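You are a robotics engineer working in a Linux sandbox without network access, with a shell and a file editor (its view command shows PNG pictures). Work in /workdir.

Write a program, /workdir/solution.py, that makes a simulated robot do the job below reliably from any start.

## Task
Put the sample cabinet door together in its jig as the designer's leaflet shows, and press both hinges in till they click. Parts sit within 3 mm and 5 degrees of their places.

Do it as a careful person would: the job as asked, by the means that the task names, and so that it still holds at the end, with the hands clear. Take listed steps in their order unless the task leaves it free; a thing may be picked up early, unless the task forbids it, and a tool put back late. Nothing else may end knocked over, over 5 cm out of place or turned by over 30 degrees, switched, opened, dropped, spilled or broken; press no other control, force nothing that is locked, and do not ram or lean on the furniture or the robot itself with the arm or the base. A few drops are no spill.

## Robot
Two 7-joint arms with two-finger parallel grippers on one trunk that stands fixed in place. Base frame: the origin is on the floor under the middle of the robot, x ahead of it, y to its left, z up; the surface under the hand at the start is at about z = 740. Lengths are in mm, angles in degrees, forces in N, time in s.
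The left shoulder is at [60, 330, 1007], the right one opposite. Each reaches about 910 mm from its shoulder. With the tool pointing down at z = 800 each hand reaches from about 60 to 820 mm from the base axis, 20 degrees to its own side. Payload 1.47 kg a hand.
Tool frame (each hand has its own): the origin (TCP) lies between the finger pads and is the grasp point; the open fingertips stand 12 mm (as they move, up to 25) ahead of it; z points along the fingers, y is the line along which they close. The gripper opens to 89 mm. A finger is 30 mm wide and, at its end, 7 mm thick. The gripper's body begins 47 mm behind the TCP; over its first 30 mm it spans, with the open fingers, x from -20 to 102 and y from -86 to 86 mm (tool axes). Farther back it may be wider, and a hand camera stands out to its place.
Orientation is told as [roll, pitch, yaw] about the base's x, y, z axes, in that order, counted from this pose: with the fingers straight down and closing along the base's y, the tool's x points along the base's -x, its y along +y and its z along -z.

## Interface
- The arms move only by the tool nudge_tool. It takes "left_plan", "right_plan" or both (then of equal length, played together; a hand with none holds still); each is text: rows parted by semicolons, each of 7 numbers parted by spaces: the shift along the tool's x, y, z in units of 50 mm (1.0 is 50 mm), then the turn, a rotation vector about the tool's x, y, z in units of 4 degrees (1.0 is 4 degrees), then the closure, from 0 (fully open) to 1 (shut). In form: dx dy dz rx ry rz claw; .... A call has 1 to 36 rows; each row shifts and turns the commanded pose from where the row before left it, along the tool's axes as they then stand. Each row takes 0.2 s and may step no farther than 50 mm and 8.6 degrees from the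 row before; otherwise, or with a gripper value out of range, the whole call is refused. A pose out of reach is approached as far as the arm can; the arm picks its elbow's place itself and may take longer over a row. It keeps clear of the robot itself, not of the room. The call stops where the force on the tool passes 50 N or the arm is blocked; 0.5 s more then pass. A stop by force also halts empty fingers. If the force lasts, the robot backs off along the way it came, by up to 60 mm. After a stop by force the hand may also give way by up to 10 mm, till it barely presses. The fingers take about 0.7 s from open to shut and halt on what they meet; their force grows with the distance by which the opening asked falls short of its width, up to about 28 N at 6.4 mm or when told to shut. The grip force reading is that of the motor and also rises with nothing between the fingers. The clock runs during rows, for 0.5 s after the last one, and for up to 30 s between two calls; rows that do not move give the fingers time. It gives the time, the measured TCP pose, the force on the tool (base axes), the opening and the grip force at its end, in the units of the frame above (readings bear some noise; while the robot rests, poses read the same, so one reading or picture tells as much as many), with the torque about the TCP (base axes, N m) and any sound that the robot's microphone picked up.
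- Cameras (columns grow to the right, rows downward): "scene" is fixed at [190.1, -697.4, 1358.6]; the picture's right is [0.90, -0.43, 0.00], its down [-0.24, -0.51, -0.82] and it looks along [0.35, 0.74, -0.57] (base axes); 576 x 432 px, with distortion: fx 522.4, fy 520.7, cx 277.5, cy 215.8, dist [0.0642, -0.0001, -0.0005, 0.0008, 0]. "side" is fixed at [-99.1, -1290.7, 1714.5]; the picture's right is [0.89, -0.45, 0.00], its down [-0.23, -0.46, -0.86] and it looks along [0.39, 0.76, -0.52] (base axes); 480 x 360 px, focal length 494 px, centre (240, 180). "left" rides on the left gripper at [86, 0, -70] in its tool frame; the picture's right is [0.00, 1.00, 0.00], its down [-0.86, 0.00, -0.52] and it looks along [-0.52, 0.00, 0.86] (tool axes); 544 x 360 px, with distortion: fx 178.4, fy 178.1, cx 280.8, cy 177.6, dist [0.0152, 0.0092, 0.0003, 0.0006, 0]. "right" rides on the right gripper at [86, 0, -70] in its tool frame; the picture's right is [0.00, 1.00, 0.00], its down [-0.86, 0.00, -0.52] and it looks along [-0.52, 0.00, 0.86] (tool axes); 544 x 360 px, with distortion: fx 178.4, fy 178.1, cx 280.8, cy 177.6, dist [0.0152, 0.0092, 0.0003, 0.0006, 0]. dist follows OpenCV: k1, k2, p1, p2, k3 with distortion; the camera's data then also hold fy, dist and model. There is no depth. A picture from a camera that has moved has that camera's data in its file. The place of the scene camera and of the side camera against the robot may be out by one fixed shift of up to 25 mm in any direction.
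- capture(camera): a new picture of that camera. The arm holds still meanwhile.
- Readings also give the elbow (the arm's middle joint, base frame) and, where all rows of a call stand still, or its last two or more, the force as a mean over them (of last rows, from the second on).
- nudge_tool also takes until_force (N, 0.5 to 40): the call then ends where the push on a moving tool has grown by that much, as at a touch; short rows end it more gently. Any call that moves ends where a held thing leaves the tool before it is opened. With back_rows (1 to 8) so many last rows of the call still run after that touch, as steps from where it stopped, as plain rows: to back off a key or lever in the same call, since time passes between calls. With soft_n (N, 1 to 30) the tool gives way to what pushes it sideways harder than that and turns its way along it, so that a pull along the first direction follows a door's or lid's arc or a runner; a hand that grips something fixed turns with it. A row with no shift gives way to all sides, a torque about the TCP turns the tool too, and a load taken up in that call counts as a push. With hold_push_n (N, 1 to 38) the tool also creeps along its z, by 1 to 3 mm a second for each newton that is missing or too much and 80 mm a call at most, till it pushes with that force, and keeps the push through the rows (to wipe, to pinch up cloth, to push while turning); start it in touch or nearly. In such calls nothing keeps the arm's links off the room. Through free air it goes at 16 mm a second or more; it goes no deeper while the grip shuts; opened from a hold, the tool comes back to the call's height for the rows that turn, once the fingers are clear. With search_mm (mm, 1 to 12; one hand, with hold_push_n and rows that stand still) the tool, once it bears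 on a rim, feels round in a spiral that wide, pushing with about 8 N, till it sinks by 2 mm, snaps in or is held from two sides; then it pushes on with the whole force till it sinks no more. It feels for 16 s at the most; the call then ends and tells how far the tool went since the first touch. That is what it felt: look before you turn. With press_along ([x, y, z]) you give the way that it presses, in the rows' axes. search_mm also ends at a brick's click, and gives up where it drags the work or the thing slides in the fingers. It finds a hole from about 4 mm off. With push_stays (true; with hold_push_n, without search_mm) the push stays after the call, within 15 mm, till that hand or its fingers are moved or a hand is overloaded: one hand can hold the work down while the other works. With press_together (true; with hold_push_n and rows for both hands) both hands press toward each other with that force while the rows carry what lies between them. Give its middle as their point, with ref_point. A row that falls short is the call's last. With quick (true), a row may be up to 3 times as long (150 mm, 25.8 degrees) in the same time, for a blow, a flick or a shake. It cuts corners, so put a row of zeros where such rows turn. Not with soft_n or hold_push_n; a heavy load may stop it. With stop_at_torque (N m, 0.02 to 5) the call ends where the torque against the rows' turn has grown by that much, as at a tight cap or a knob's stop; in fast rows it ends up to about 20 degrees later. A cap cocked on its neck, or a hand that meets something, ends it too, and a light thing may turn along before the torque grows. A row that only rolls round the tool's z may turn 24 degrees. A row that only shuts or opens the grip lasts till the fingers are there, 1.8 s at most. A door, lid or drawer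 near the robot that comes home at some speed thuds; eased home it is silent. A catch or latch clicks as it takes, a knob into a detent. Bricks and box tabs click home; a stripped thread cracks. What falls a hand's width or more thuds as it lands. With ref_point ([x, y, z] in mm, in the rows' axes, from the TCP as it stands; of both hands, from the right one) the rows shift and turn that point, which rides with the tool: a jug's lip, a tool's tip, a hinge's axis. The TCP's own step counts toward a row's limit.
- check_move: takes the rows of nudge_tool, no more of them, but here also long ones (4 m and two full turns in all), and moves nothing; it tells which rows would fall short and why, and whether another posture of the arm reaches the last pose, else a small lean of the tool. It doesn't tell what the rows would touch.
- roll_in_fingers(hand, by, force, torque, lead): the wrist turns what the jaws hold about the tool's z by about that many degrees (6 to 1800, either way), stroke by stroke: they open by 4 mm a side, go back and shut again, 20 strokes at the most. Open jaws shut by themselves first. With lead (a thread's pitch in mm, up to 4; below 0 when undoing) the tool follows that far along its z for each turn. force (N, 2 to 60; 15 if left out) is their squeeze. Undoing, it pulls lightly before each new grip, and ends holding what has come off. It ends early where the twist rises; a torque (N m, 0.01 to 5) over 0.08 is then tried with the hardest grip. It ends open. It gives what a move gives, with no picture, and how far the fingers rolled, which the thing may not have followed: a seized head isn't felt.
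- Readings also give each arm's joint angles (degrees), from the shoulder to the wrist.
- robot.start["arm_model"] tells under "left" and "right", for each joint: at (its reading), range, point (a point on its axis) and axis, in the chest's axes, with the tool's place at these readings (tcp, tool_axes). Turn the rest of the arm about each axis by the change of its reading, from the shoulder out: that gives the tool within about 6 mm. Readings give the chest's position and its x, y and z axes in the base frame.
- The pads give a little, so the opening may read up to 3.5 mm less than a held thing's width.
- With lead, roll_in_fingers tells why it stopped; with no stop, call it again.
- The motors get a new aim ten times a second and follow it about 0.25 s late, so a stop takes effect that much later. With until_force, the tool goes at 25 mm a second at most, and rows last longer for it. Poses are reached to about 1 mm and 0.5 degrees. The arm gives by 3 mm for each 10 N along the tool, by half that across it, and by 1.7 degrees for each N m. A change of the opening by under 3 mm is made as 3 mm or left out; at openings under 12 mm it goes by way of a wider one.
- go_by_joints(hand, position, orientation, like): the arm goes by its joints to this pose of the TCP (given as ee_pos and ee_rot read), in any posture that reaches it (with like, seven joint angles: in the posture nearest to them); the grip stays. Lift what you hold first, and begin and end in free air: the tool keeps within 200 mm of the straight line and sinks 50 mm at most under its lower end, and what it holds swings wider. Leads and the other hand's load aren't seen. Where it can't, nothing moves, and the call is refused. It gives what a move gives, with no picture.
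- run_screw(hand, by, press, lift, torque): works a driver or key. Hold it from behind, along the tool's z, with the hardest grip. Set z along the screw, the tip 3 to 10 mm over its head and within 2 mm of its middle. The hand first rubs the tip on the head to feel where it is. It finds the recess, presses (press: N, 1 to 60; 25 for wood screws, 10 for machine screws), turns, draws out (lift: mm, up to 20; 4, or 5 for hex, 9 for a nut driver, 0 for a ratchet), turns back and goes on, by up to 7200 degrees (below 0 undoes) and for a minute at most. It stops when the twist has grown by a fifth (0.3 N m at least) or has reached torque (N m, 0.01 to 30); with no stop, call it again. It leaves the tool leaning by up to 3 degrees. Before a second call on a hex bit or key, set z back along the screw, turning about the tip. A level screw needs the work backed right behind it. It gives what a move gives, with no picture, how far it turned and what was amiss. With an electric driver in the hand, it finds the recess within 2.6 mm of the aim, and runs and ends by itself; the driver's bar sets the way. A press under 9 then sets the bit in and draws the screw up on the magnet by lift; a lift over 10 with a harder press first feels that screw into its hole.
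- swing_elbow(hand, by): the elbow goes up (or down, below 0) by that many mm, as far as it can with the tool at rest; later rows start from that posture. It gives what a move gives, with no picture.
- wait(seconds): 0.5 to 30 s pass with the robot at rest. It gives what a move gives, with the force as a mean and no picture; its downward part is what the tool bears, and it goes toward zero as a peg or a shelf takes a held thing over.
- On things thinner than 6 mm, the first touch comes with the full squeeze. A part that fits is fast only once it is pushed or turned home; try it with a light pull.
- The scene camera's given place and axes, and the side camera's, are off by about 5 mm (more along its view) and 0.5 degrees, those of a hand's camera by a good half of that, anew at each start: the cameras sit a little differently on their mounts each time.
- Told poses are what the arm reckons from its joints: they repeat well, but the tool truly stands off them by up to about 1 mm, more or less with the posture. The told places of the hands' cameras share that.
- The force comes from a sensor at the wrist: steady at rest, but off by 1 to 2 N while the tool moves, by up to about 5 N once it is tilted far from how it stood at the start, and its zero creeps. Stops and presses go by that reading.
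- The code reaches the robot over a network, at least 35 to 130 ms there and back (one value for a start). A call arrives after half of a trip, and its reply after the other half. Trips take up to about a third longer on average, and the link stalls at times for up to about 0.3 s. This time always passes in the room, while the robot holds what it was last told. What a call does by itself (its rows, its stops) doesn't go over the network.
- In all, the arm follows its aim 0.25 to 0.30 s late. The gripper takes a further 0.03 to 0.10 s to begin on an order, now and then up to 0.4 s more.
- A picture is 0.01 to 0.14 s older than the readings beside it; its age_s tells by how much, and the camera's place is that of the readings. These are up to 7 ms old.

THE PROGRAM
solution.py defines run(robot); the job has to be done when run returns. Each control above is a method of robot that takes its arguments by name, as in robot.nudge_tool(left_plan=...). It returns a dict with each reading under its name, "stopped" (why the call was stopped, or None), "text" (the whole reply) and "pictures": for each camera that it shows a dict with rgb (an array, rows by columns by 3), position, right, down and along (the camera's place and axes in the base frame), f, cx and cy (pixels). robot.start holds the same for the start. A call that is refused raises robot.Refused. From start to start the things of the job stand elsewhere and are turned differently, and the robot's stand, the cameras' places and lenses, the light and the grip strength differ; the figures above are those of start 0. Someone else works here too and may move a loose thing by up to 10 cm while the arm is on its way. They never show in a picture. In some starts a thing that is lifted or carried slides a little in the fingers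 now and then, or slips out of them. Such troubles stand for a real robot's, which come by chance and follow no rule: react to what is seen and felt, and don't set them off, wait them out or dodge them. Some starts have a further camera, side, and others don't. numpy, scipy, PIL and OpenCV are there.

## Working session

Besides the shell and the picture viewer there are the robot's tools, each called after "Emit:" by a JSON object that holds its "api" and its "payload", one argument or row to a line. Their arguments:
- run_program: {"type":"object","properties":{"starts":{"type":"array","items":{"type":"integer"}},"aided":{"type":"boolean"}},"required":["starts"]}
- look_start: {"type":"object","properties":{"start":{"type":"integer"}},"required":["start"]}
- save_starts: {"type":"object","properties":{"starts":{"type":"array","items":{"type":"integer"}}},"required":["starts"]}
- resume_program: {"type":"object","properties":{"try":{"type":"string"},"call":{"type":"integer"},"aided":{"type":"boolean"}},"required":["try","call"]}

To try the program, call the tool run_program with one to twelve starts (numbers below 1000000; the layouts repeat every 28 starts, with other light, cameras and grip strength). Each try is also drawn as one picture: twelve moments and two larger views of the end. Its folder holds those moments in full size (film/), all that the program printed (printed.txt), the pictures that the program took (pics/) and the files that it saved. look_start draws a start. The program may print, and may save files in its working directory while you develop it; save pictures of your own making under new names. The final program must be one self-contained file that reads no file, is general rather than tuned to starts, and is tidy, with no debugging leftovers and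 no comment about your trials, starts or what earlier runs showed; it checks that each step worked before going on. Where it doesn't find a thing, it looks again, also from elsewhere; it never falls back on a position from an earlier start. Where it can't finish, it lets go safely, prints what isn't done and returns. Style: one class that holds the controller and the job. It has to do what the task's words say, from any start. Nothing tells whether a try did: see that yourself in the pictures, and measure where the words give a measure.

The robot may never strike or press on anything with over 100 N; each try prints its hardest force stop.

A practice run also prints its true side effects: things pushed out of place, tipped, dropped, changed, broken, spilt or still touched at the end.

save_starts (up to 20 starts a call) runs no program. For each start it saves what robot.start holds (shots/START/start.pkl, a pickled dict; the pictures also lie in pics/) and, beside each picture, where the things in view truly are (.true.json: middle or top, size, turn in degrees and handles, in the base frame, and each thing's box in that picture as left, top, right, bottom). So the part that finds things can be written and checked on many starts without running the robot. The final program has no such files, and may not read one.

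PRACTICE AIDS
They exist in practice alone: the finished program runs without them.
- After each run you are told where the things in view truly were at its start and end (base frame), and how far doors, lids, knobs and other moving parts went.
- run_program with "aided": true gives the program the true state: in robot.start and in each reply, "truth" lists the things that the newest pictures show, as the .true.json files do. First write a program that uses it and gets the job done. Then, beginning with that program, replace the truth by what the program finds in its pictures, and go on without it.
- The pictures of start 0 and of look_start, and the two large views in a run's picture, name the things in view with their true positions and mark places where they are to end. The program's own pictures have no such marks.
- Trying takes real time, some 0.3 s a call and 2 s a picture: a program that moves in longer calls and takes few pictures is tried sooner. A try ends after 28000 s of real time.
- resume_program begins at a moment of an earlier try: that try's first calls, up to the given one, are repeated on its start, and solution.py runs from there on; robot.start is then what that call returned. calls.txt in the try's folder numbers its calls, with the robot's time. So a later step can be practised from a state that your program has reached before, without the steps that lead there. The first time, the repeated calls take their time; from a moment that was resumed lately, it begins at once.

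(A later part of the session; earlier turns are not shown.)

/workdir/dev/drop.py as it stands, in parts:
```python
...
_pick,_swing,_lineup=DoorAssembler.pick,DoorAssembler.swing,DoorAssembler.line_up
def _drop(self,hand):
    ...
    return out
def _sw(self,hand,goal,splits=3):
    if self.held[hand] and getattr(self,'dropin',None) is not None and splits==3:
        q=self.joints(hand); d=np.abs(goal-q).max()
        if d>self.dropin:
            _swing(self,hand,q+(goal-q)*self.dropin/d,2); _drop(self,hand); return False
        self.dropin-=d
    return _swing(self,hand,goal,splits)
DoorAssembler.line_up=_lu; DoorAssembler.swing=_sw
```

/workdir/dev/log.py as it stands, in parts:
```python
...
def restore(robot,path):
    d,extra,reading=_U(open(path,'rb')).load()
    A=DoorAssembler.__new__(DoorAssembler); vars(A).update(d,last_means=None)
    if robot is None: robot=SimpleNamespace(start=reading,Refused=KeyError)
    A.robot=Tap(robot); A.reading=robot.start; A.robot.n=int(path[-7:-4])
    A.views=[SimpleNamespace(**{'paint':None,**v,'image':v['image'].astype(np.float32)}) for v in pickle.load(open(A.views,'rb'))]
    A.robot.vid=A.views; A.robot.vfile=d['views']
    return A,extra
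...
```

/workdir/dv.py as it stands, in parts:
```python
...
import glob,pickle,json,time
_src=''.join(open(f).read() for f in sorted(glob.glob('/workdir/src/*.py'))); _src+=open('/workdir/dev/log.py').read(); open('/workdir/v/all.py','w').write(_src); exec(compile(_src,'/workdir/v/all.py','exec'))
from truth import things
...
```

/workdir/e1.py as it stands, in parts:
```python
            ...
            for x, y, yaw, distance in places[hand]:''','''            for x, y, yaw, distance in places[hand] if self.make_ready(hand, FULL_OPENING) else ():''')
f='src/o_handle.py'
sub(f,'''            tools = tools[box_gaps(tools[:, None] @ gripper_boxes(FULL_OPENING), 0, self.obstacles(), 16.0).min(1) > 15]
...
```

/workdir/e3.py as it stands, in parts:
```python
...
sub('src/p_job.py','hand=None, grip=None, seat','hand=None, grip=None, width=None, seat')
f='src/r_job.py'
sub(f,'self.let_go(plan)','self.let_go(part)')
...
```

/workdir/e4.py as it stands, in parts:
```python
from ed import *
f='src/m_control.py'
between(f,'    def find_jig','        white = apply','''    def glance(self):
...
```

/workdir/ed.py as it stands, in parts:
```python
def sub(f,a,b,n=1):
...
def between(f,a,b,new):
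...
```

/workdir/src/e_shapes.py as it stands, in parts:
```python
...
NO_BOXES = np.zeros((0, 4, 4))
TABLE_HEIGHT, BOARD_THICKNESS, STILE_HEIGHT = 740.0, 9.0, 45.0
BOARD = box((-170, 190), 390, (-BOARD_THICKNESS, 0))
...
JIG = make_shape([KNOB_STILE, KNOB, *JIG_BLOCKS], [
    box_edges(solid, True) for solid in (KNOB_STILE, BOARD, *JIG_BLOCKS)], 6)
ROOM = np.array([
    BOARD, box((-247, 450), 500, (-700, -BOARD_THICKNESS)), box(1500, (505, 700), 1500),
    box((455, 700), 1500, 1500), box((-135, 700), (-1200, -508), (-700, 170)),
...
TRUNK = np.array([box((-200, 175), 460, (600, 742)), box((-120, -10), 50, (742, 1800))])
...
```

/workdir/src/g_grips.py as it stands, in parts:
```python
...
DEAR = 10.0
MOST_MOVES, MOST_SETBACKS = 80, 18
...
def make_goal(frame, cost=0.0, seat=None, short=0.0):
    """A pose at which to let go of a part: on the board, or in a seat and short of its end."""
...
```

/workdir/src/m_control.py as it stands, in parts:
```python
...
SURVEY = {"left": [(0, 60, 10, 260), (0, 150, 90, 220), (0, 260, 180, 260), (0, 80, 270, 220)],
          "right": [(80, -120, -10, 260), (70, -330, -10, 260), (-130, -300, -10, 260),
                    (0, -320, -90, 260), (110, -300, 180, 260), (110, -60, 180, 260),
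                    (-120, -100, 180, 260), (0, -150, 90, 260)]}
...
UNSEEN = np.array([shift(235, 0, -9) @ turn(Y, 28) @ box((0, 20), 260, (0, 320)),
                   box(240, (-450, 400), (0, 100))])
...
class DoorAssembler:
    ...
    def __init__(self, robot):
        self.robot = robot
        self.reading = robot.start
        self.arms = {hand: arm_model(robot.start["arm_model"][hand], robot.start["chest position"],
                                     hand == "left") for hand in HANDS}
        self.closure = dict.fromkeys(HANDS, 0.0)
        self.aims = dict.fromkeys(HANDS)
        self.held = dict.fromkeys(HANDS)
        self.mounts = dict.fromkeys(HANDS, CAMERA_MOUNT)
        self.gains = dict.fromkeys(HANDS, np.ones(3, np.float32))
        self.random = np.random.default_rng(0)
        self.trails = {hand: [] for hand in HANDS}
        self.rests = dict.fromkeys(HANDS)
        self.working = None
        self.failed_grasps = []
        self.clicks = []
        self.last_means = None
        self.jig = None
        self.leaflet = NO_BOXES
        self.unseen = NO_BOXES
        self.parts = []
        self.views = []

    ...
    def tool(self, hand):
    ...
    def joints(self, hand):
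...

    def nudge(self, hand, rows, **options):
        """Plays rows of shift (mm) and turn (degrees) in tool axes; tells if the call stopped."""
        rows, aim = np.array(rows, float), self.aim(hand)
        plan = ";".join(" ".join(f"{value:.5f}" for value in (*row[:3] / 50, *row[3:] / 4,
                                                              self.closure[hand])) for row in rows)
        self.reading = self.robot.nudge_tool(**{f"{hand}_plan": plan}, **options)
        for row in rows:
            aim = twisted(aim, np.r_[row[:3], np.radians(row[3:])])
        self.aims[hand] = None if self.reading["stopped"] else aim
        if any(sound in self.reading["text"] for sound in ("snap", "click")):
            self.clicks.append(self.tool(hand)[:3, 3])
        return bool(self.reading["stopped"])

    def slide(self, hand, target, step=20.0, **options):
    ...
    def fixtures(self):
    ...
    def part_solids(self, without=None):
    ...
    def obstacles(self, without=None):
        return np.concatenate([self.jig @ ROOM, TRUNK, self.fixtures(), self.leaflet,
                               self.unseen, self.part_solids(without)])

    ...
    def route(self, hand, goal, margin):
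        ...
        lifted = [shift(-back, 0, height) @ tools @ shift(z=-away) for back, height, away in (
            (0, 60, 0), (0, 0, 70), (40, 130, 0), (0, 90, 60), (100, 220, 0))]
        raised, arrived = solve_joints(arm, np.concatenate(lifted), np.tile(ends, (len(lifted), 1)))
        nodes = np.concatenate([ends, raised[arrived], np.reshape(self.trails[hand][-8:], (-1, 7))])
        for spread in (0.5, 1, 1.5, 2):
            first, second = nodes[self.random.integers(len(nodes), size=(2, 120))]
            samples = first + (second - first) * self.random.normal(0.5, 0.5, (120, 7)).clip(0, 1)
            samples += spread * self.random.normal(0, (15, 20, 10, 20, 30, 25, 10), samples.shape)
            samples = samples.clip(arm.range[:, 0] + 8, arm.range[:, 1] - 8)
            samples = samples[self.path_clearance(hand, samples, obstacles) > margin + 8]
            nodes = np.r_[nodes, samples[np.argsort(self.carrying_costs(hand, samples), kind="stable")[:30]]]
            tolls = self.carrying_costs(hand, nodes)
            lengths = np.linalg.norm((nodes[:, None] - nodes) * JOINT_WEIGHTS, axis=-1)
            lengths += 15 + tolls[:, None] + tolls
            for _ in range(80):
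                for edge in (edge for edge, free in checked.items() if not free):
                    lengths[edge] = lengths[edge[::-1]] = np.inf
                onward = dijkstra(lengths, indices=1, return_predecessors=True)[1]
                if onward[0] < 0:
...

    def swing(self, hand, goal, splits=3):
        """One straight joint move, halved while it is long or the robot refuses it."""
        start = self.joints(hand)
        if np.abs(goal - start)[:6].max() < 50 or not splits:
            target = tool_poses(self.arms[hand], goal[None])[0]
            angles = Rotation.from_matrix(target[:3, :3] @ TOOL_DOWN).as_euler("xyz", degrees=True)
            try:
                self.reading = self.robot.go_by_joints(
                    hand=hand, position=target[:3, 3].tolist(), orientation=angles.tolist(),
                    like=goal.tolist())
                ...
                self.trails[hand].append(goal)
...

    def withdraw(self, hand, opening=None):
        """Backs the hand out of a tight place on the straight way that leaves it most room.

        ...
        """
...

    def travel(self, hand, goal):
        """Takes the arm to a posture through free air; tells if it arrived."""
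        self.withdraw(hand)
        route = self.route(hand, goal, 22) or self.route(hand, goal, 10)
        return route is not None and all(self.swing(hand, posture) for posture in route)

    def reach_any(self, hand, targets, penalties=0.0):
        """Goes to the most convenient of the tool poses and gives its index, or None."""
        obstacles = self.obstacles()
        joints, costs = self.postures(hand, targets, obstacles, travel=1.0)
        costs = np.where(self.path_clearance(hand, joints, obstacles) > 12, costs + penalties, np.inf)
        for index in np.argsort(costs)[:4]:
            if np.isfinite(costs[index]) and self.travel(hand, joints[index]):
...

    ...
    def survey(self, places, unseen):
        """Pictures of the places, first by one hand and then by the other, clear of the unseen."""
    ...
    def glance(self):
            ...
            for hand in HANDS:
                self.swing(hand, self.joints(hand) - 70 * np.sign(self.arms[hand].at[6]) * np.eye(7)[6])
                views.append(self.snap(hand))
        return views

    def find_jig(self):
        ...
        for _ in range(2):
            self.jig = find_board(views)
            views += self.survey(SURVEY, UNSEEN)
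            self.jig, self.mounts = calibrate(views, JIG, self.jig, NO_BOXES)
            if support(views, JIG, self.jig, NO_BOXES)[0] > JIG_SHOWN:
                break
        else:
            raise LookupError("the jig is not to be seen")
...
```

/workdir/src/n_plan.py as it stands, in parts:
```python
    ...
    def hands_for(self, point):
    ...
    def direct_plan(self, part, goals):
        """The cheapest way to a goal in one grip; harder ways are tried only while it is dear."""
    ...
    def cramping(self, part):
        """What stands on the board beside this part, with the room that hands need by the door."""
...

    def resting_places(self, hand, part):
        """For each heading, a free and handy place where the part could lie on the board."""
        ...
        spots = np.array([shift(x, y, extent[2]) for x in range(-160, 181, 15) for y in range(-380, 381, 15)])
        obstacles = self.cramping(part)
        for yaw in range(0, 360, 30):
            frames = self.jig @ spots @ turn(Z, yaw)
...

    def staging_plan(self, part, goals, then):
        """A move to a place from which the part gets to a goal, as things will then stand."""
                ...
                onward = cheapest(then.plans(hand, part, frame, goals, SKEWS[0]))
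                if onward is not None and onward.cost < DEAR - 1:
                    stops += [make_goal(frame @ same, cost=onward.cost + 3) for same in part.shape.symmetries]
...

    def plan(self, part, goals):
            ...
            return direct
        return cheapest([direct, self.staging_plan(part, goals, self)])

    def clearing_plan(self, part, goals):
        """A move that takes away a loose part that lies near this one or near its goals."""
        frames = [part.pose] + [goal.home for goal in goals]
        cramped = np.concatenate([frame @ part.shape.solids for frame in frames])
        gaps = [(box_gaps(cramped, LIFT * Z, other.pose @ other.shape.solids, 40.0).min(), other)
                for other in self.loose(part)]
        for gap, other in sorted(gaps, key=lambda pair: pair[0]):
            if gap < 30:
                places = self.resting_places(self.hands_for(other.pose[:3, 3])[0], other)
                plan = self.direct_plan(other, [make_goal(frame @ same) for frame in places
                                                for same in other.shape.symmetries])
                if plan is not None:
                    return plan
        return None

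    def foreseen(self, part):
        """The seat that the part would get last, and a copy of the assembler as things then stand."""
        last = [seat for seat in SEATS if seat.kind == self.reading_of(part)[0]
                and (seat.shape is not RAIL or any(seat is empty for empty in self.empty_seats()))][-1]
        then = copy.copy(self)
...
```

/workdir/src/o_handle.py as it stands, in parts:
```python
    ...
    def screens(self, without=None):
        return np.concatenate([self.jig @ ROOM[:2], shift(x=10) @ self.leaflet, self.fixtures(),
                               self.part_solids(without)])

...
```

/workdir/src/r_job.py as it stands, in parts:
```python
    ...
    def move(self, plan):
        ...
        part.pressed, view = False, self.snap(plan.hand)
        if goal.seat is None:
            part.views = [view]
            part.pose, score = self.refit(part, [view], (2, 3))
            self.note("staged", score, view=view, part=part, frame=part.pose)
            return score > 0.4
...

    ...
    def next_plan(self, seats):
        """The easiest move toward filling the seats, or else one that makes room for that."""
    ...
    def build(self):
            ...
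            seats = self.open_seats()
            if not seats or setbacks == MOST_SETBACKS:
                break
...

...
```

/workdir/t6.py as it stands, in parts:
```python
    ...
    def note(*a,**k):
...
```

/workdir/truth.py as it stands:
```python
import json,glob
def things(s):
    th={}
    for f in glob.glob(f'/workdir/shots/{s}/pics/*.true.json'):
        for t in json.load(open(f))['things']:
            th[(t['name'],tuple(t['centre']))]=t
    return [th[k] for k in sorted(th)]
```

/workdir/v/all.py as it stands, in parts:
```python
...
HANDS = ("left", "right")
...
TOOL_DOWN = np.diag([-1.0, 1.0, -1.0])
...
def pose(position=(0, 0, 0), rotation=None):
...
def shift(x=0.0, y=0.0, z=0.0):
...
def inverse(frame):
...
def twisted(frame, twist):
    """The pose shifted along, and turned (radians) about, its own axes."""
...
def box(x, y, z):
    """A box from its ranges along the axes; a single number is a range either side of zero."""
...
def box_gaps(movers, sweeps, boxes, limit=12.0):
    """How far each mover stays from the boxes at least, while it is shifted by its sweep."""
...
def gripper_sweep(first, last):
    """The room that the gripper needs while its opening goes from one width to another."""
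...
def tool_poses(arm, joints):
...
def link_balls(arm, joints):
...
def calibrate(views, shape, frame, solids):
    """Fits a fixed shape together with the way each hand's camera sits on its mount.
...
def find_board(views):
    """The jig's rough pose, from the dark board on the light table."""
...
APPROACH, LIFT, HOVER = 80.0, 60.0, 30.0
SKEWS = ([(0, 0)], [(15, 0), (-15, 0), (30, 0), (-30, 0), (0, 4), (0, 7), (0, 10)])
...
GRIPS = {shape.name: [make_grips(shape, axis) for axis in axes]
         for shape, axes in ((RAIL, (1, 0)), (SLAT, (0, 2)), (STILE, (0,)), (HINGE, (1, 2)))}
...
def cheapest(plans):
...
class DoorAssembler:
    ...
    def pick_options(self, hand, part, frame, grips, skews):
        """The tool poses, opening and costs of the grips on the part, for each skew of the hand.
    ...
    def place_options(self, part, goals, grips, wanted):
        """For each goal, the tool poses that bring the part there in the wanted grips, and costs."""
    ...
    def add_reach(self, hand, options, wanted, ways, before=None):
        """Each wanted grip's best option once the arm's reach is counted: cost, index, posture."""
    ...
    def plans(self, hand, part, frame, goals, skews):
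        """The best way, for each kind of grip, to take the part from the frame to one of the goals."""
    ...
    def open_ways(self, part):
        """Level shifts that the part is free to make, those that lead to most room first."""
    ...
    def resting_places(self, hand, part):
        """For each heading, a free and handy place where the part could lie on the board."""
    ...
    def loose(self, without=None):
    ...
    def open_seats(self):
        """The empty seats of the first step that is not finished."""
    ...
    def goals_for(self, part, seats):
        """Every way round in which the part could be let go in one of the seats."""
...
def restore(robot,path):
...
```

View /workdir/v/a.png

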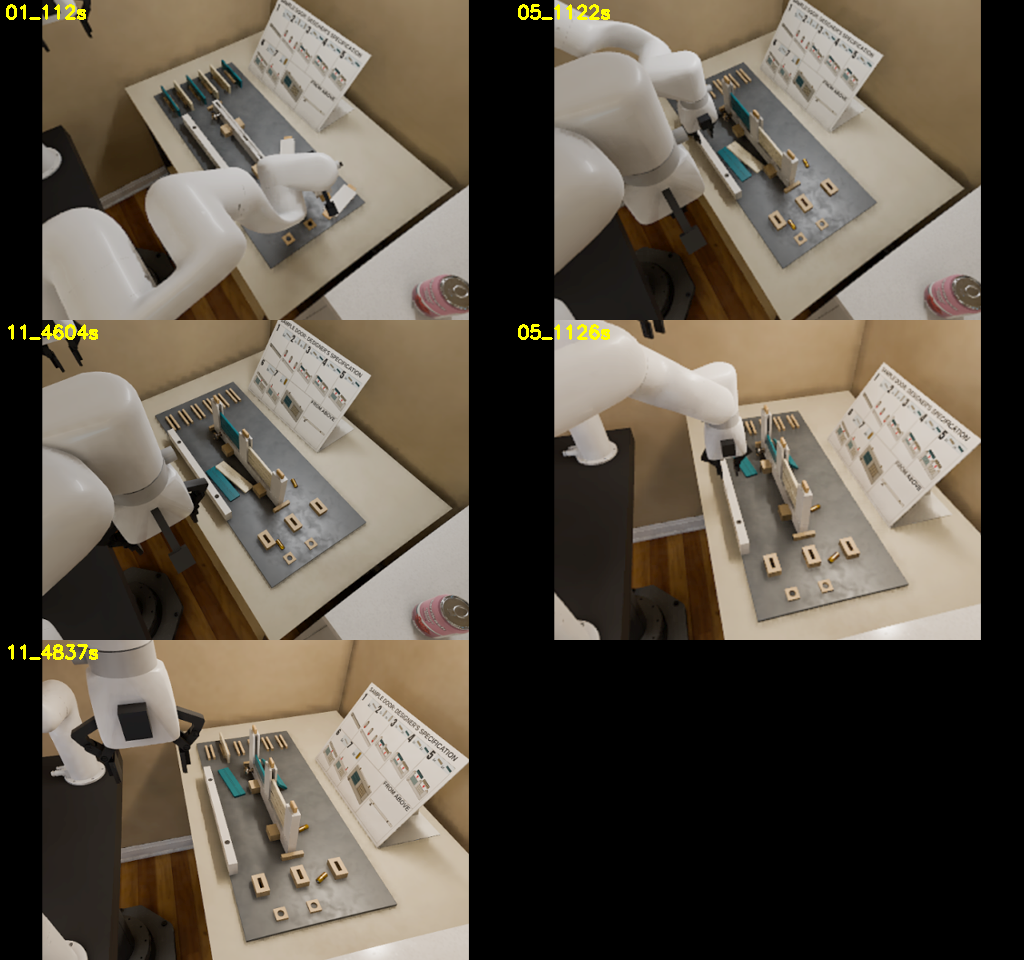

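```bash
cd /workdir && cat mont.py | head -20; cat src/g_grips.py src/h_seats.py
```

```text
import cv2,numpy as np,sys
def mont(files,out,cols=2,scale=1.6,gamma=0.75):
    ims=[]
    for f in files:
        im=cv2.imread(f) if isinstance(f,str) else f
        im=cv2.resize(im,None,fx=scale,fy=scale,interpolation=cv2.INTER_CUBIC)
        im=(255*(im/255.)**gamma).astype(np.uint8)
        if isinstance(f,str): cv2.putText(im,f.split('/')[-1][:-4],(5,18),0,0.6,(0,255,255),2)
        ims.append(im)
    H=max(i.shape[0] for i in ims); W=max(i.shape[1] for i in ims)
    rows=(len(ims)+cols-1)//cols
    M=np.zeros((rows*H,cols*W,3),np.uint8)
    for i,im in enumerate(ims): M[i//cols*H:i//cols*H+im.shape[0],i%cols*W:i%cols*W+im.shape[1]]=im
    cv2.imwrite(out,M)
if __name__=='__main__':
    mont(sys.argv[3:],'/workdir/v/a.png',int(sys.argv[1]),float(sys.argv[2]))


# ---------------------------------------------------------------------------------------- grips

FINGER_PLAY = 12.0
APPROACH, LIFT, HOVER = 80.0, 60.0, 30.0
SKEWS = ([(0, 0)], [(15, 0), (-15, 0), (30, 0), (-30, 0), (0, 4), (0, 7), (0, 10)])
# Shifts along and across a part and turns about the vertical to try where it lands on a ledge.
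DODGES = {"rail": [(1.5, 0, 0), (-1.5, 0, 0), (0, 2, 0), (0, -2, 0), (3, 0, 0), (-3, 0, 0),
                   (0, 4, 0), (0, -4, 0), (5, 0, 0), (-5, 0, 0)],
          "slat": [(1.3, 0, 0), (-1.3, 0, 0), (0, 0, 0.8), (0, 0, -0.8), (2.5, 0, 0), (-2.5, 0, 0),
                   (1.3, 1.5, 0.8), (-1.3, -1.5, 0.8), (1.3, -1.5, -0.8), (-1.3, 1.5, -0.8)],
          "hinge stile": [(1.3, 0, 0), (-1.3, 0, 0), (0, 0, 0.5), (0, 0, -0.5), (0, 2, 0), (0, -2, 0),
                          (2.6, 0, 0), (-2.6, 0, 0)],
          "hinge": [(0, 1.6, 0), (0, -1.6, 0), (1.6, 0, 0), (-1.6, 0, 0), (0, 3.2, 0), (0, -3.2, 0),
                    (2.5, 2, 0), (-2.5, -2, 0), (2.5, -2, 0), (-2.5, 2, 0)]}
# How far short of its seat a part may be let go, with the cost of that, and the push that seats it.
SHORTS = {"slat": ((0, 0), (6, 1.5), (12, 3), (20, 4), (32, 5), (50, 6), (75, 7)),
          "hinge": ((5, 0), (8, 2))}
PUSHES = {"rail": 12, "slat": 8, "hinge stile": 20, "hinge": 40}
# Shifts along the tool's x and z and turns about its y by which a part may have slid.
SLIDES = [(0, 0, 0), (5, 0, 0), (-5, 0, 0), (0, 6, 0), (0, 0, 8), (0, 0, -8), (0, 12, 0),
          (12, 0, 0), (-12, 0, 0), (0, 0, 18), (0, 0, -18)]
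DEAR = 10.0
MOST_MOVES, MOST_SETBACKS = 80, 18


def make_grips(shape, closing):
    """Tool poses in the part's frame that pinch it along one of its axes, and their costs."""
    half = box_parts(shape.solids[0])[2]
    width, axis = 2 * half[closing], np.eye(3)[closing]
    short, long = sorted({0, 1, 2} - {closing}, key=lambda index: half[index])
    half = half.clip(max=90)

    def grid(short_ticks, long_ticks):
        return np.array([u * np.eye(3)[short] + v * np.eye(3)[long]
                         for u in short_ticks for v in long_ticks])

    touch, play, angles = half[[short, long]], half[[short, long]] - (2, 0), range(0, 360, 10)
    if shape is HINGE and closing == 2:
        touch, play, angles = (4, 4), (5, 12), (90,)
    elif shape is HINGE:
        touch[0] = 0.5
    face = grid(np.linspace(-1, 1, 12) * touch[0], np.linspace(-1, 1, 45) * touch[1])
    tips = grid(np.linspace(-1, 1, 11) * play[0], np.linspace(-1, 1, 13) * play[1])
    along = np.eye(3)[long]
    sides = [pose(rotation=np.c_[side * np.cross(axis, along), side * axis, along]) for side in (-1, 1)]
    turns = np.array([turn(axis, angle) @ side for angle in angles for side in sides])
    tools = (np.array([pose(tip) for tip in tips])[:, None] @ turns).reshape(-1, 4, 4)
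    local = apply(inverse(tools), face)
    touching = (np.abs(local[..., 0]) < 13.5) & (local[..., 2] < -1.5) & (local[..., 2] > -36)
    counts = touching.sum(1)
    centres = touching @ face / counts.clip(1)[:, None]
    depths = -(touching * local[..., 2]).sum(1) / counts.clip(1)
    tools = tools @ shift(z=-fingertip(width))
    body = np.concatenate([gripper_boxes(width)[4:], gripper_boxes(width + FINGER_PLAY)[4:]])
    good = (counts > 0.3 * counts.max()) & (box_gaps(tools[:, None] @ body, 0, shape.solids).min(1) > 5)
    good &= box_gaps(tools[:, None] @ gripper_boxes(width)[4:6], 0, shape.solids).min(1) > 3
    costs = (counts.max() / counts.clip(1) + ((centres / (25, 25, 45)) ** 2).sum(1)
             + ((3.7 - depths).clip(0) / 1.5) ** 2)
    return SimpleNamespace(width=width, tools=tools[good], centres=centres[good], costs=costs[good])


GRIPS = {shape.name: [make_grips(shape, axis) for axis in axes]
         for shape, axes in ((RAIL, (1, 0)), (SLAT, (0, 2)), (STILE, (0,)), (HINGE, (1, 2)))}


def room_costs(tools, opening, sweeps, obstacles):
    """Grows as the gripper, swept from each tool pose, comes near obstacles; infinite at a touch."""
    solids, costs = gripper_boxes(opening), np.zeros(len(tools))
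    sweeps = np.broadcast_to(sweeps, (len(tools), 3))
    for pieces, least, enough, scale in ((solids[:4], 1.4, 3.5, 2), (solids[4:], 4, 12.0, 6)):
        live = np.flatnonzero(np.isfinite(costs))
        gaps = box_gaps(tools[live, None] @ pieces, sweeps[live, None], obstacles, enough).min(1)
        costs[live] += np.where(gaps > least, ((enough - gaps) / scale) ** 2, np.inf)
    return costs


def tip_poses(points, leans):
    """Poses that set the shut fingers' end on a point; dearer by lean and away from the first point."""
    turns = [turn(apply(turn(Z, heading), X), lean) @ turn(Z, yaw) @ pose(rotation=TOOL_DOWN)
             for lean in leans for heading in range(0, 360, 45 if lean else 360) for yaw in range(0, 360, 30)]
    tips = np.array([pose(point) @ turned for point in points for turned in turns])
    costs = (np.linalg.norm(tips[:, :3, 3] - points[0], axis=1) / 10
             + np.degrees(np.arccos(-tips[:, 2, 2].clip(-1))) / 2)
    return tips @ shift(z=-fingertip(0)), costs


def make_goal(frame, cost=0.0, seat=None, short=0.0):
    """A pose at which to let go of a part: on the board, or in a seat and short of its end."""
    return SimpleNamespace(frame=shift(z=short) @ frame, home=frame, cost=cost, seat=seat, short=short,
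                           depth=0.0 if seat is None else seat.depth - short)


def cheapest(plans):
    return min((plan for plan in plans if plan is not None), key=lambda plan: plan.cost, default=None)


# ---------------------------------------------------------------------------------- the leaflet

SHOULDER = STILE_HEIGHT + RAIL_LENGTH
DOOR_TOP = SHOULDER + STILE_HEIGHT
HINGE_PROUD = 17.0
STILE_SEAT = shift(z=SHOULDER + STILE_HEIGHT / 2)


def make_seat(step, name, shape, kind, frame, mouth, guide, lead=0.0):
    """A part's place in the jig's frame.

    The part enters at the height of the mouth, after passing between other parts for the length
    of the lead. The guide is what a camera sees of the mouth.
    """
    foot = apply(frame @ shape.solids, -Z)[:, 2].min()
    return SimpleNamespace(step=step, name=name, shape=shape, kind=kind, frame=frame, guide=guide,
                           lead=lead, mouth=np.r_[frame[:2, 3], mouth], depth=mouth - foot + lead)


def rail_seat(name, kind, y):
    frame = shift(0, y, STILE_HEIGHT + RAIL_LENGTH / 2) @ turn(Z, 180 * (y > 0))
    return make_seat(0, name, RAIL, kind, frame, STILE_HEIGHT, JIG)


def rail_tops(places):
    edges = np.r_[box_edges(RAIL_BODY, True), TENON_EDGES[TENON_EDGES[:, 0, 2] > 0]].reshape(-1, 3)
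    frames = [shift(0, y, SHOULDER - RAIL_LENGTH / 2) for y in places]
    return make_shape(NO_BOXES, [apply(frame, edges).reshape(-1, 2, 3) for frame in frames], 3)


def slat_seat(row, kind, side):
    frame = shift(0, side * RAIL_PITCH / 2, STILE_HEIGHT - GROOVE_DEPTH + 40 * row - 20)
    return make_seat(row, f"the {kind} slat of row {row}", SLAT, kind, frame, SHOULDER,
                     rail_tops((0, side * RAIL_PITCH)), TENON_LENGTH)


def hinge_seat(name, y):
    guide = make_shape(NO_BOXES, [box_edges(STILE_SEAT @ STILE_BODY, True), ring(7.0) + (0, y, DOOR_TOP)], 4)
    frame = shift(0, y, DOOR_TOP + HINGE_PROUD - HINGE_LENGTH / 2)
    return make_seat(5, name, HINGE, "hinge", frame, DOOR_TOP, guide)


SEATS = [rail_seat("the middle rail", "middle", 0), rail_seat("the left end rail", "end", RAIL_PITCH),
         rail_seat("the right end rail", "end", -RAIL_PITCH),
         *[slat_seat(row, kind, side) for row in (1, 2, 3) for kind, side in (("teal", 1), ("cream", -1))],
         make_seat(4, "the hinge stile", STILE, "stile", STILE_SEAT, SHOULDER + TENON_LENGTH,
                   rail_tops((-RAIL_PITCH, 0, RAIL_PITCH))),
         hinge_seat("the left hinge", 130), hinge_seat("the right hinge", -130)]
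LAST_STEP = {seat.shape.name: seat.step for seat in SEATS}
```

```bash
cd /workdir && cat > t26.py <<'E'
exec(open('dv.py').read())
for ck in ('runs/044_start56/ck507.pkl','runs/044_start73/ck541.pkl'):
    A,_=restore(None,ck); seats=A.open_seats(); print(ck,[s.name for s in seats], A.jig[:3,3])
    for p in A.loose():
        L=inverse(A.jig)@p.pose; print(p.shape.name,L[:3,3],'x',L[:3,0],'y',L[:3,1],p.signs)
    for p in A.loose():
        goals=A.goals_for(p,seats)
        if not goals: continue
        print('part',p.pose[:3,3])
        for hand in HANDS:
            for sk in SKEWS:
                for grips in GRIPS['slat']:
                    picks=A.pick_options(hand,p,p.pose,grips,sk); w=np.isfinite([k.costs for k in picks]).any(0)
                    pl=A.place_options(p,goals,grips,np.ones(len(w),bool)); w2=np.isfinite([k.costs for k in pl]).any(0)
                    pc,_,_=A.add_reach(hand,picks,w,(lambda t:t@shift(z=-APPROACH),lambda t:shift(z=LIFT)@t))
                    print(hand,len(sk),grips.width,'pick',w.sum(),'reach',np.isfinite(pc).sum(),'min %.1f'%pc.min(),'place',w2.sum(),'both',(w&w2).sum(),(np.isfinite(pc)&w2).sum())
            st=[(f[:3,3].round(),getattr(cheapest(A.plans(hand,p,f,goals,SKEWS[0])),'cost',None)) for f in A.resting_places(hand,p)]
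            print(hand,'stops',st)
        print('ways',len(A.open_ways(p)),A.open_ways(p)[:3])
E
python3 t26.py
```

```text
runs/044_start56/ck507.pkl ['the teal slat of row 2'] [615.32  19.83 749.  ]
hinge stile [-159.59  -19.18   25.08] x [ 1. -0. -0.] y [0. 1. 0.] [0. 0.]
slat [-75.89 310.51  19.35] x [ 1.   -0.   -0.01] y [0. 1. 0.] [0.   4.16]
slat [ 51.6  125.05  15.79] x [-0.67 -0.07 -0.74] y [ 0.1  -0.99 -0.  ] [1.77 0.05]
slat [-89.73 131.62   2.87] x [-0.03 -0.01  1.  ] y [-0.18  0.98  0.01] [0.98 0.  ]
hinge [  47.67 -287.94    7.  ] x [-0.01  0.01 -1.  ] y [ 0.47 -0.88 -0.01] [0. 0.]
hinge [  62.44 -122.79    7.  ] x [-0. -0. -1.] y [ 0.31 -0.95 -0.  ] [0.4 0. ]
part [666.94 144.86 764.92]
left 1 8.0 pick 0 reach 0 min inf place 1016 both 0 0
left 1 40.0 pick 0 reach 0 min inf place 2056 both 0 0
left 7 8.0 pick 0 reach 0 min inf place 1016 both 0 0
left 7 40.0 pick 0 reach 0 min inf place 2056 both 0 0
left stops [(array([515., -30., 753.]), None), (array([755., 180., 753.]), 11.856943685682447), (array([ 740., -330.,  753.]), None), (array([ 740., -330.,  753.]), None), (array([755., 180., 753.]), 12.309459065644706), (array([515., -30., 753.]), None), (array([755., 180., 753.]), 11.379976586021046), (array([ 740., -330.,  753.]), None), (array([ 740., -330.,  753.]), None), (array([755., 180., 753.]), 12.309459065644742)]
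right 1 8.0 pick 0 reach 0 min inf place 1016 both 0 0
right 1 40.0 pick 0 reach 0 min inf place 2056 both 0 0
right 7 8.0 pick 0 reach 0 min inf place 1016 both 0 0
right 7 40.0 pick 0 reach 0 min inf place 2056 both 0 0
right stops [(array([ 515., -120.,  753.]), None), (array([755., -90., 753.]), None), (array([ 740., -345.,  753.]), 11.091659488548226), (array([ 740., -330.,  753.]), 11.091654228223657), (array([ 755., -120.,  753.]), 12.34525381898684), (array([ 515., -120.,  753.]), None), (array([755., -90., 753.]), None), (array([ 740., -345.,  753.]), 11.073676747267152), (array([ 740., -330.,  753.]), 11.073671005461625), (array([ 755., -120.,  753.]), 12.005471854797332)]
ways 36 [[55.    0.    0.  ]
 [47.63 27.5   0.  ]
 [38.89 38.89  0.  ]]
part [525.62 151.47 751.87]
left 1 8.0 pick 0 reach 0 min inf place 1016 both 0 0
left 1 40.0 pick 0 reach 0 min inf place 2056 both 0 0
left 7 8.0 pick 0 reach 0 min inf place 1016 both 0 0
left 7 40.0 pick 2 reach 2 min 21.6 place 2056 both 0 0
left stops [(array([515., 120., 753.]), None), (array([755., 180., 753.]), 11.856943685682447), (array([ 740., -330.,  753.]), None), (array([ 740., -330.,  753.]), None), (array([755.,  75., 753.]), None), (array([515., 120., 753.]), None), (array([755., 180., 753.]), 11.379976586021046), (array([ 740., -330.,  753.]), None), (array([ 740., -330.,  753.]), None), (array([755.,  75., 753.]), None)]
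right 1 8.0 pick 0 reach 0 min inf place 1016 both 0 0
right 1 40.0 pick 0 reach 0 min inf place 2056 both 0 0
right 7 8.0 pick 0 reach 0 min inf place 1016 both 0 0
right 7 40.0 pick 2 reach 2 min 21.9 place 2056 both 0 0
right stops [(array([ 515., -120.,  753.]), None), (array([755., -90., 753.]), None), (array([ 740., -345.,  753.]), 11.091659488548226), (array([ 740., -330.,  753.]), 11.091654228223657), (array([ 755., -120.,  753.]), 12.34525381898684), (array([ 515., -120.,  753.]), None), (array([755., -90., 753.]), None), (array([ 740., -345.,  753.]), 11.073676747267152), (array([ 740., -330.,  753.]), 11.073671005461625), (array([ 755., -120.,  753.]), 12.005471854797332)]
ways 31 [[-14.24 -53.13   0.  ]
 [-15.   -25.98   0.  ]
 [ -7.76 -28.98   0.  ]]
runs/044_start73/ck541.pkl ['the teal slat of row 3', 'the cream slat of row 3'] [665.24  20.32 749.11]
hinge stile [-159.71   54.83   24.11] x [ 1. -0.  0.] y [0. 1. 0.] [0. 0.]
slat [-62.47 -27.63   7.64] x [0.13 0.01 0.99] y [ 0.21 -0.98 -0.02] [0.   0.87]
slat [-108.57  -25.75    3.13] x [ 0.05  0.01 -1.  ] y [ 0.1  -1.   -0.01] [0.57 0.  ]
hinge [ -76.25 -305.51    7.  ] x [ 0. -0. -1.] y [-1.    0.03 -0.  ] [ 1.63 -0.78]
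hinge [  91.86 -160.16    7.  ] x [-0.  0. -1.] y [-0.97  0.23  0.  ] [0. 0.]
part [602.71  -7.18 756.7 ]
left 1 8.0 pick 0 reach 0 min inf place 1112 both 0 0
left 1 40.0 pick 0 reach 0 min inf place 2056 both 0 0
left 7 8.0 pick 0 reach 0 min inf place 1112 both 0 0
left 7 40.0 pick 0 reach 0 min inf place 2056 both 0 0
left stops [(array([566., 181., 753.]), None), (array([806., 180., 753.]), None), (array([ 760., -330.,  753.]), None), (array([ 790., -330.,  753.]), None), (array([ 790., -330.,  753.]), None), (array([806., 180., 753.]), None), (array([566., 181., 753.]), None), (array([806., 180., 753.]), None), (array([ 760., -330.,  753.]), None), (array([ 790., -330.,  753.]), None), (array([ 790., -330.,  753.]), None), (array([806., 180., 753.]), None)]
right 1 8.0 pick 0 reach 0 min inf place 1112 both 0 0
right 1 40.0 pick 0 reach 0 min inf place 2056 both 0 0
right 7 8.0 pick 0 reach 0 min inf place 1112 both 0 0
right 7 40.0 pick 0 reach 0 min inf place 2056 both 0 0
right stops [(array([566., 181., 753.]), None), (array([805., -75., 753.]), None), (array([ 760., -330.,  753.]), 10.901327141309718), (array([ 789., -345.,  753.]), 11.462772915048674), (array([ 790., -330.,  753.]), 11.654863269082004), (array([ 535., -164.,  753.]), 10.517933611692634), (array([566., 181., 753.]), None), (array([805., -75., 753.]), None), (array([ 760., -330.,  753.]), 10.503715263141297), (array([ 789., -345.,  753.]), 11.339509756649422), (array([ 790., -330.,  753.]), 11.358163521749805), (array([ 535., -164.,  753.]), 10.510765677318117)]
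ways 13 [[-20.71  77.27   0.  ]
 [-14.24  53.13   0.  ]
 [-15.    25.98   0.  ]]
part [556.61  -5.21 752.15]
left 1 8.0 pick 0 reach 0 min inf place 1112 both 0 0
left 1 40.0 pick 0 reach 0 min inf place 2056 both 0 0
left 7 8.0 pick 0 reach 0 min inf place 1112 both 0 0
left 7 40.0 pick 0 reach 0 min inf place 2056 both 0 0
left stops [(array([566., 181., 753.]), None), (array([806., 180., 753.]), None), (array([ 760., -330.,  753.]), None), (array([ 790., -330.,  753.]), None), (array([ 790., -330.,  753.]), None), (array([ 535., -164.,  753.]), 10.59524468158112), (array([566., 181., 753.]), None), (array([806., 180., 753.]), None), (array([ 760., -330.,  753.]), None), (array([ 790., -330.,  753.]), None), (array([ 790., -330.,  753.]), None), (array([ 535., -164.,  753.]), 10.70623717550381)]
right 1 8.0 pick 0 reach 0 min inf place 1112 both 0 0
right 1 40.0 pick 0 reach 0 min inf place 2056 both 0 0
right 7 8.0 pick 0 reach 0 min inf place 1112 both 0 0
right 7 40.0 pick 0 reach 0 min inf place 2056 both 0 0
right stops [(array([ 550., -134.,  753.]), 10.764773980087575), (array([805., -75., 753.]), None), (array([ 760., -330.,  753.]), 10.805035689930428), (array([ 789., -345.,  753.]), 11.403324158403738), (array([ 790., -330.,  753.]), 11.564860259543236), (array([ 535., -164.,  753.]), 10.424942937365145), (array([ 550., -134.,  753.]), 10.770406942723667), (array([805., -75., 753.]), None), (array([ 760., -330.,  753.]), 10.407423811762008), (array([ 789., -345.,  753.]), 11.29281479652557), (array([ 790., -330.,  753.]), 11.269555424465148), (array([ 535., -164.,  753.]), 10.419304872094528)]
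ways 19 [[ -0.   -80.     0.  ]
 [ -0.   -55.     0.  ]
 [-14.24 -53.13   0.  ]]
```

```bash
cd /workdir && sed -n 80,102p src/f_find.py; sed -n 365,378p src/f_find.py; grep -n "on_table\|plausible(\|over_board" src/*.py; cat ed.py
```

```text
def nearest_views(views, point, count):
    seeing = [view for view in views if visible(view, point[None], NO_BOXES)[0]] or views[:1]
    return sorted(seeing, key=lambda view: np.linalg.norm(view.camera[:3, 3] - point))[:count]


def on_table(jig, points):
    x, y, z = np.moveaxis(apply(inverse(jig), points), -1, 0)
    return (-270 < x) & (x < 400) & (np.abs(y) < 520) & (-25 < z) & (z < 270)


def over_board(jig, points):
    return (np.abs(apply(inverse(jig @ BOARD), points)[..., :2]) < 1).all(-1)


def could_rest(jig, shape, frames):
    """Whether a part could rest at such a pose: low over the table, or else on the door."""
    solids = inverse(jig) @ frames @ shape.solids[0]
    middle, extent = solids[..., :3, 3], np.abs(solids[..., :3, :3]).sum(-1)
    on_door = (np.abs(middle[..., :2]) - extent[..., :2] < (20, 210)).all(-1)
    return on_table(jig, frames[..., :3, 3]) & (on_door | (middle[..., 2] - extent[..., 2] < 50))


        return [max((rack @ shift(y=along) for along in range(-100, 101, 3)),
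                    key=lambda frame: support(near, SLAT, frame, solids, 1.5)[0])
                for rack in jig @ RACK_PLACES if box_distance(rack[:3, 3], solids, 5) > 0]
    if shape is STILE:
        return plan_matches(views, jig[2, 3] + STILE_HEIGHT, lambda image: whiteness(image).clip(60, 180),
                            STILE_BODY, 12, range(-90, 90, 3), 3.0)[:12]
    tenons = [spots.mean(0) for view in views
              for spots in patch_spots(view, warmth(view.image) > WOOD, jig[2, 3] + np.array([125, 135]))
              if on_table(jig, spots.mean(0))]
    woods = [warmth(colour_samples(views, tenon[None], NO_BOXES)) > WOOD for tenon in tenons]
    order = np.argsort([-wood.sum() / (len(wood) + 2) for wood in woods])
    return [pose(tenons[index] - 62.5 * Z) @ turn(Z, yaw) for index in order[:6] for yaw in range(0, 180, 30)]


src/f_find.py:86:def on_table(jig, points):
src/f_find.py:91:def over_board(jig, points):
src/f_find.py:100:    return on_table(jig, frames[..., :3, 3]) & (on_door | (middle[..., 2] - extent[..., 2] < 50))
src/f_find.py:373:              if on_table(jig, spots.mean(0))]
src/f_find.py:546:    floor = 0 if over_board(jig, frame[:3, 3]) else -BOARD_THICKNESS
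src/n_plan.py:132:        ways, obstacles = ways[on_table(self.jig, middle + 2 * ways)], self.obstacles(without=part)
src/n_plan.py:140:        merit = 30 * free + room - ((reach - 500) / 50) ** 2 + 10 * over_board(self.jig, points).mean(1)
src/n_plan.py:156:            costs[(room < 10) | ~over_board(self.jig, corners).all(1)] = np.inf
def sub(f,a,b,n=1):
    s=open(f).read(); assert a in s,(f,a); open(f,'w').write(s.replace(a,b,n))
def between(f,a,b,new):
    s=open(f).read(); i=s.index(a); j=s.index(b,i) if b else len(s); open(f,'w').write(s[:i]+new+s[j:])
```

```bash
cd /workdir && cp -r src v/src_044 && python3 - <<'E'
from ed import *
sub('src/e_shapes.py','''ROOM = np.array([
    BOARD, box((-247, 450), 500, (-700, -BOARD_THICKNESS)), box(1500, (505, 700), 1500),''','''# The table, the walls and the counter beside it, as they stand round the jig at the start.
ROOM = np.array([
    box((-247, 450), 500, (-700, -BOARD_THICKNESS)), box(1500, (505, 700), 1500),''')
f='src/m_control.py'
sub(f,'''        self.jig = None
''','''        self.knocks = 0
        self.jig = None
        self.room = NO_BOXES
''')
sub(f,'''        return np.concatenate([self.jig @ ROOM, TRUNK, self.fixtures(), self.leaflet,
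''','''        return np.concatenate([self.room, TRUNK, [self.jig @ BOARD], self.fixtures(), self.leaflet,
''')
sub('src/o_handle.py','''        return np.concatenate([self.jig @ ROOM[:2], shift(x=10) @ self.leaflet, self.fixtures(),
                               self.part_solids(without)])''','''        return np.concatenate([self.room[:1], [self.jig @ BOARD], shift(x=10) @ self.leaflet,
                               self.fixtures(), self.part_solids(without)])''')
sub(f,'''            self.jig = find_board(views)
            views += self.survey(SURVEY, UNSEEN)
            self.jig, self.mounts = calibrate(views, JIG, self.jig, NO_BOXES)
''','''            self.jig = find_board(views)
            self.room = self.jig @ ROOM
            views += self.survey(SURVEY, UNSEEN)
            self.jig, self.mounts = calibrate(views, JIG, self.jig, NO_BOXES)
            self.room = self.jig @ ROOM
''')
sub(f,'''        self.reading = self.robot.nudge_tool(**{f"{hand}_plan": plan}, **options)
        for row in rows:
            aim = twisted(aim, np.r_[row[:3], np.radians(row[3:])])
        self.aims[hand] = None if self.reading["stopped"] else aim
        if any(sound in self.reading["text"] for sound in ("snap", "click")):
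            self.clicks.append(self.tool(hand)[:3, 3])
        return bool(self.reading["stopped"])
''','''        for row in rows:
            aim = twisted(aim, np.r_[row[:3], np.radians(row[3:])])
        return self.take_in(hand, aim, self.robot.nudge_tool(**{f"{hand}_plan": plan}, **options))
''')
sub(f,'''    def nudge(self, hand, rows, **options):''','''    def take_in(self, hand, aim, reading):
        """Keeps what a move toward the aim has told; tells if it was stopped."""
        self.reading, self.aims[hand] = reading, None if reading["stopped"] else aim
        self.knocks += any(words in str(reading["stopped"]) for words in ("its limit", "blocked"))
        if any(sound in reading["text"] for sound in ("snap", "click")):
            self.clicks.append(self.tool(hand)[:3, 3])
        return bool(reading["stopped"])

    def nudge(self, hand, rows, **options):''')
between(f,'    def swing(self, hand, goal, splits=3):','    def withdraw(','''    def swing(self, hand, start, goal):
        """A straight joint move; tells if the arm arrived in the posture that was meant.

        The robot may answer a long step with quite another posture, above all with the wrist bent
        back, so the move is halved till the steps are short.
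        """
        arm, length = self.arms[hand], np.abs((goal - start) * (1, 1, 1, 1, 1, 1, 0.35)).max()
        if length < (12 if min(start[5], goal[5]) < -40 else 32):
            target = tool_poses(arm, goal[None])[0]
            angles = Rotation.from_matrix(target[:3, :3] @ TOOL_DOWN).as_euler("xyz", degrees=True)
            try:
                stopped = self.take_in(hand, target, self.robot.go_by_joints(
                    hand=hand, position=target[:3, 3].tolist(), orientation=angles.tolist(),
                    like=goal.tolist()))
                meant, reached = link_balls(arm, np.array([goal, self.joints(hand)]))
                if np.linalg.norm(reached - meant, axis=1).max() > 60: self.note("STRAYED", np.linalg.norm(reached - meant, axis=1).max(), start, goal)
                return not stopped and np.linalg.norm(reached - meant, axis=1).max() < 90
            except self.robot.Refused:
                if length < 6:
                    return False
        middle = (start + goal) / 2
        return self.swing(hand, start, middle) and self.swing(hand, middle, goal)

''')
between(f,'    def travel(self, hand, goal):','    def reach_any(','''    def travel(self, hand, goal):
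        """Takes the arm to a posture through free air; tells if it arrived."""
        if self.knocks >= MOST_KNOCKS:
            return False
        self.withdraw(hand)
        route = self.route(hand, goal, 22) or self.route(hand, goal, 10)
        if route is None or not all(self.swing(hand, self.joints(hand), posture) for posture in route):
            return False
        self.trails[hand] += route
        return True

''')
sub(f,'''                self.swing(hand, self.joints(hand) - 70 * np.sign(self.arms[hand].at[6]) * np.eye(7)[6])
''','''                roll = -70 * np.sign(self.arms[hand].at[6]) * np.eye(7)[6]
                self.swing(hand, self.joints(hand), self.joints(hand) + roll)
''')
sub(f,'''            samples = samples.clip(arm.range[:, 0] + 8, arm.range[:, 1] - 8)
''','''            samples = samples.clip(arm.range[:, 0] + 8, arm.range[:, 1] - 8)
            samples[:, 5] = samples[:, 5].clip(-70, 100)
''')
sub('src/g_grips.py','MOST_MOVES, MOST_SETBACKS = 80, 18','MOST_MOVES, MOST_SETBACKS, MOST_KNOCKS = 80, 18, 2')
sub('src/r_job.py','if not seats or setbacks == MOST_SETBACKS:','if not seats or setbacks == MOST_SETBACKS or self.knocks >= MOST_KNOCKS:')
f='src/n_plan.py'
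sub(f,'''    def resting_places(self, hand, part):''','''    def resting_places(self, hand, part, reserved=NO_BOXES):''')
sub(f,'''        obstacles = self.cramping(part)
        for yaw''','''        obstacles = np.concatenate([self.cramping(part), reserved])
        for yaw''')
sub(f,'def staging_plan(self, part, goals, then):','def staging_plan(self, part, goals, then, bearable=DEAR - 1):')
sub(f,'onward.cost < DEAR - 1:','onward.cost < bearable:')
sub(f,'''        return cheapest([direct, self.staging_plan(part, goals, self)])
''','''        bearable = 1.5 * DEAR if direct is None else np.clip(direct.cost - 6, DEAR - 1, 1.5 * DEAR)
        return cheapest([direct, self.staging_plan(part, goals, self, bearable)])
''')
between(f,'    def clearing_plan(','    def foreseen(','''    def clearing_plan(self, part, goals):
        """A move that takes away a loose part that lies where this one's next move needs room."""
        then = copy.copy(self)
        then.parts = [other for other in self.parts if other.seat or other is part]
        wanted = then.plan(part, goals)
        if wanted is None:
            return None
        needed = np.concatenate([gripper_sweep(wanted.opening, wanted.width), wanted.grip @ part.shape.solids])
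        needed = np.concatenate([wanted.grasp @ needed, wanted.goal.frame @ inverse(wanted.grip) @ needed])
        for other in self.loose(part):
            if box_gaps(needed, LIFT * Z, other.pose @ other.shape.solids, 10.0).min() < 6:
                places = self.resting_places(self.hands_for(other.pose[:3, 3])[0], other, needed)
                plan = self.direct_plan(other, [make_goal(frame @ same) for frame in places
                                                for same in other.shape.symmetries])
                if plan is not None:
                    return plan
        return None

''')
sub('src/r_job.py','''        if goal.seat is None:
            part.views = [view]
''','''        if goal.seat is None:
            self.failed_grasps.append(plan.grasp)
            part.views = [view]
''')
sub('dev/log.py',"vars(A).update(d,last_means=None)","vars(A).update({'knocks':0,'room':d['jig']@ROOM,**d},last_means=None)")
sub('dev/drop.py','''def _sw(self,hand,goal,splits=3):
    if self.held[hand] and getattr(self,'dropin',None) is not None and splits==3:
        q=self.joints(hand); d=np.abs(goal-q).max()
        if d>self.dropin:
            _swing(self,hand,q+(goal-q)*self.dropin/d,2); _drop(self,hand); return False
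        self.dropin-=d
    return _swing(self,hand,goal,splits)''','''_DEPTH=[0]
def _sw(self,hand,q,goal):
    if self.held[hand] and getattr(self,'dropin',None) is not None and not _DEPTH[0]:
        d=np.abs(goal-q).max()
        if d>self.dropin:
            _DEPTH[0]+=1; _swing(self,hand,q,q+(goal-q)*self.dropin/d); _DEPTH[0]-=1; _drop(self,hand); return False
        self.dropin-=d
    _DEPTH[0]+=1
    try: return _swing(self,hand,q,goal)
    finally: _DEPTH[0]-=1''')
E
cat final.py | head -40
cat > t27.py <<'E'
exec(open('dv.py').read())
for ck in ('runs/044_start56/ck507.pkl','runs/044_start73/ck541.pkl'):
    A,_=restore(None,ck); seats=A.open_seats()
    for k in range(4):
        t=time.time(); p=A.next_plan(seats)
        if p is None: print('none',time.time()-t); break
        print(p.hand,p.part.shape.name,p.cost,p.goal.seat and p.goal.seat.name,(inverse(A.jig)@p.goal.frame)[:3,3],'%.0fs'%(time.time()-t))
        if p.goal.seat: break
        p.part.pose=p.goal.frame
E
python3 t27.py
```

```text
"""Builds the clean solution.py from src/."""
import glob,re,ast
src=''.join(open(f).read() for f in sorted(glob.glob('/workdir/src/*.py')))
src=src.replace(''',
                    detail=(grips.costs[best], pick_costs[best], place_costs[best]))''',')')
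lines=[l for l in src.split('\n') if not re.match(r'\s*(self\.note\(|self\.mark\(\)|raw = views)',l)]
out='\n'.join(lines).rstrip('\n')+'\n'
out=re.sub(r'\n{4,}','\n\n\n',out)
tree=ast.parse(out)
for word in ('note','truth','detail','open(','pickle','debug','TODO'):
    for i,l in enumerate(out.split('\n')):
        if re.search(r'\b'+re.escape(word),l): print('LEFT',i+1,l.strip())
names=[n.id for n in ast.walk(tree) if isinstance(n,ast.Name) and isinstance(n.ctx,ast.Load)]+[n.attr for n in ast.walk(tree) if isinstance(n,ast.Attribute)]
for n in ast.walk(tree):
    if isinstance(n,ast.FunctionDef):
        if n.name not in names and n.name not in('__init__',): print('UNUSED def',n.name)
        loads={m.id for m in ast.walk(n) if isinstance(m,ast.Name) and isinstance(m.ctx,ast.Load)}
        for v in {m.id for m in ast.walk(n) if isinstance(m,ast.Name) and isinstance(m.ctx,ast.Store)}|{a.arg for a in n.args.args}:
            if v not in loads and v not in('_','self'): print('UNUSED var',n.name,v)
for n in tree.body:
    if isinstance(n,ast.Assign):
        for m in ast.walk(n):
            if isinstance(m,ast.Name) and isinstance(m.ctx,ast.Store) and m.id.isupper() and m.id not in names: print('UNUSED const',m.id)
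L=out.split('\n'); print(len(L),'lines; over 120:',[i+1 for i,l in enumerate(L) if len(l)>120],'over 110:',sum(len(l)>110 for l in L))
open('/workdir/solution.py','w').write(out)
left slat 45.665109722295156 None [140. 160.   4.] 18s
left slat 11.868312883465624 the teal slat of row 2 [  0.02  88.76 117.  ] 11s
none 37.55876302719116
```

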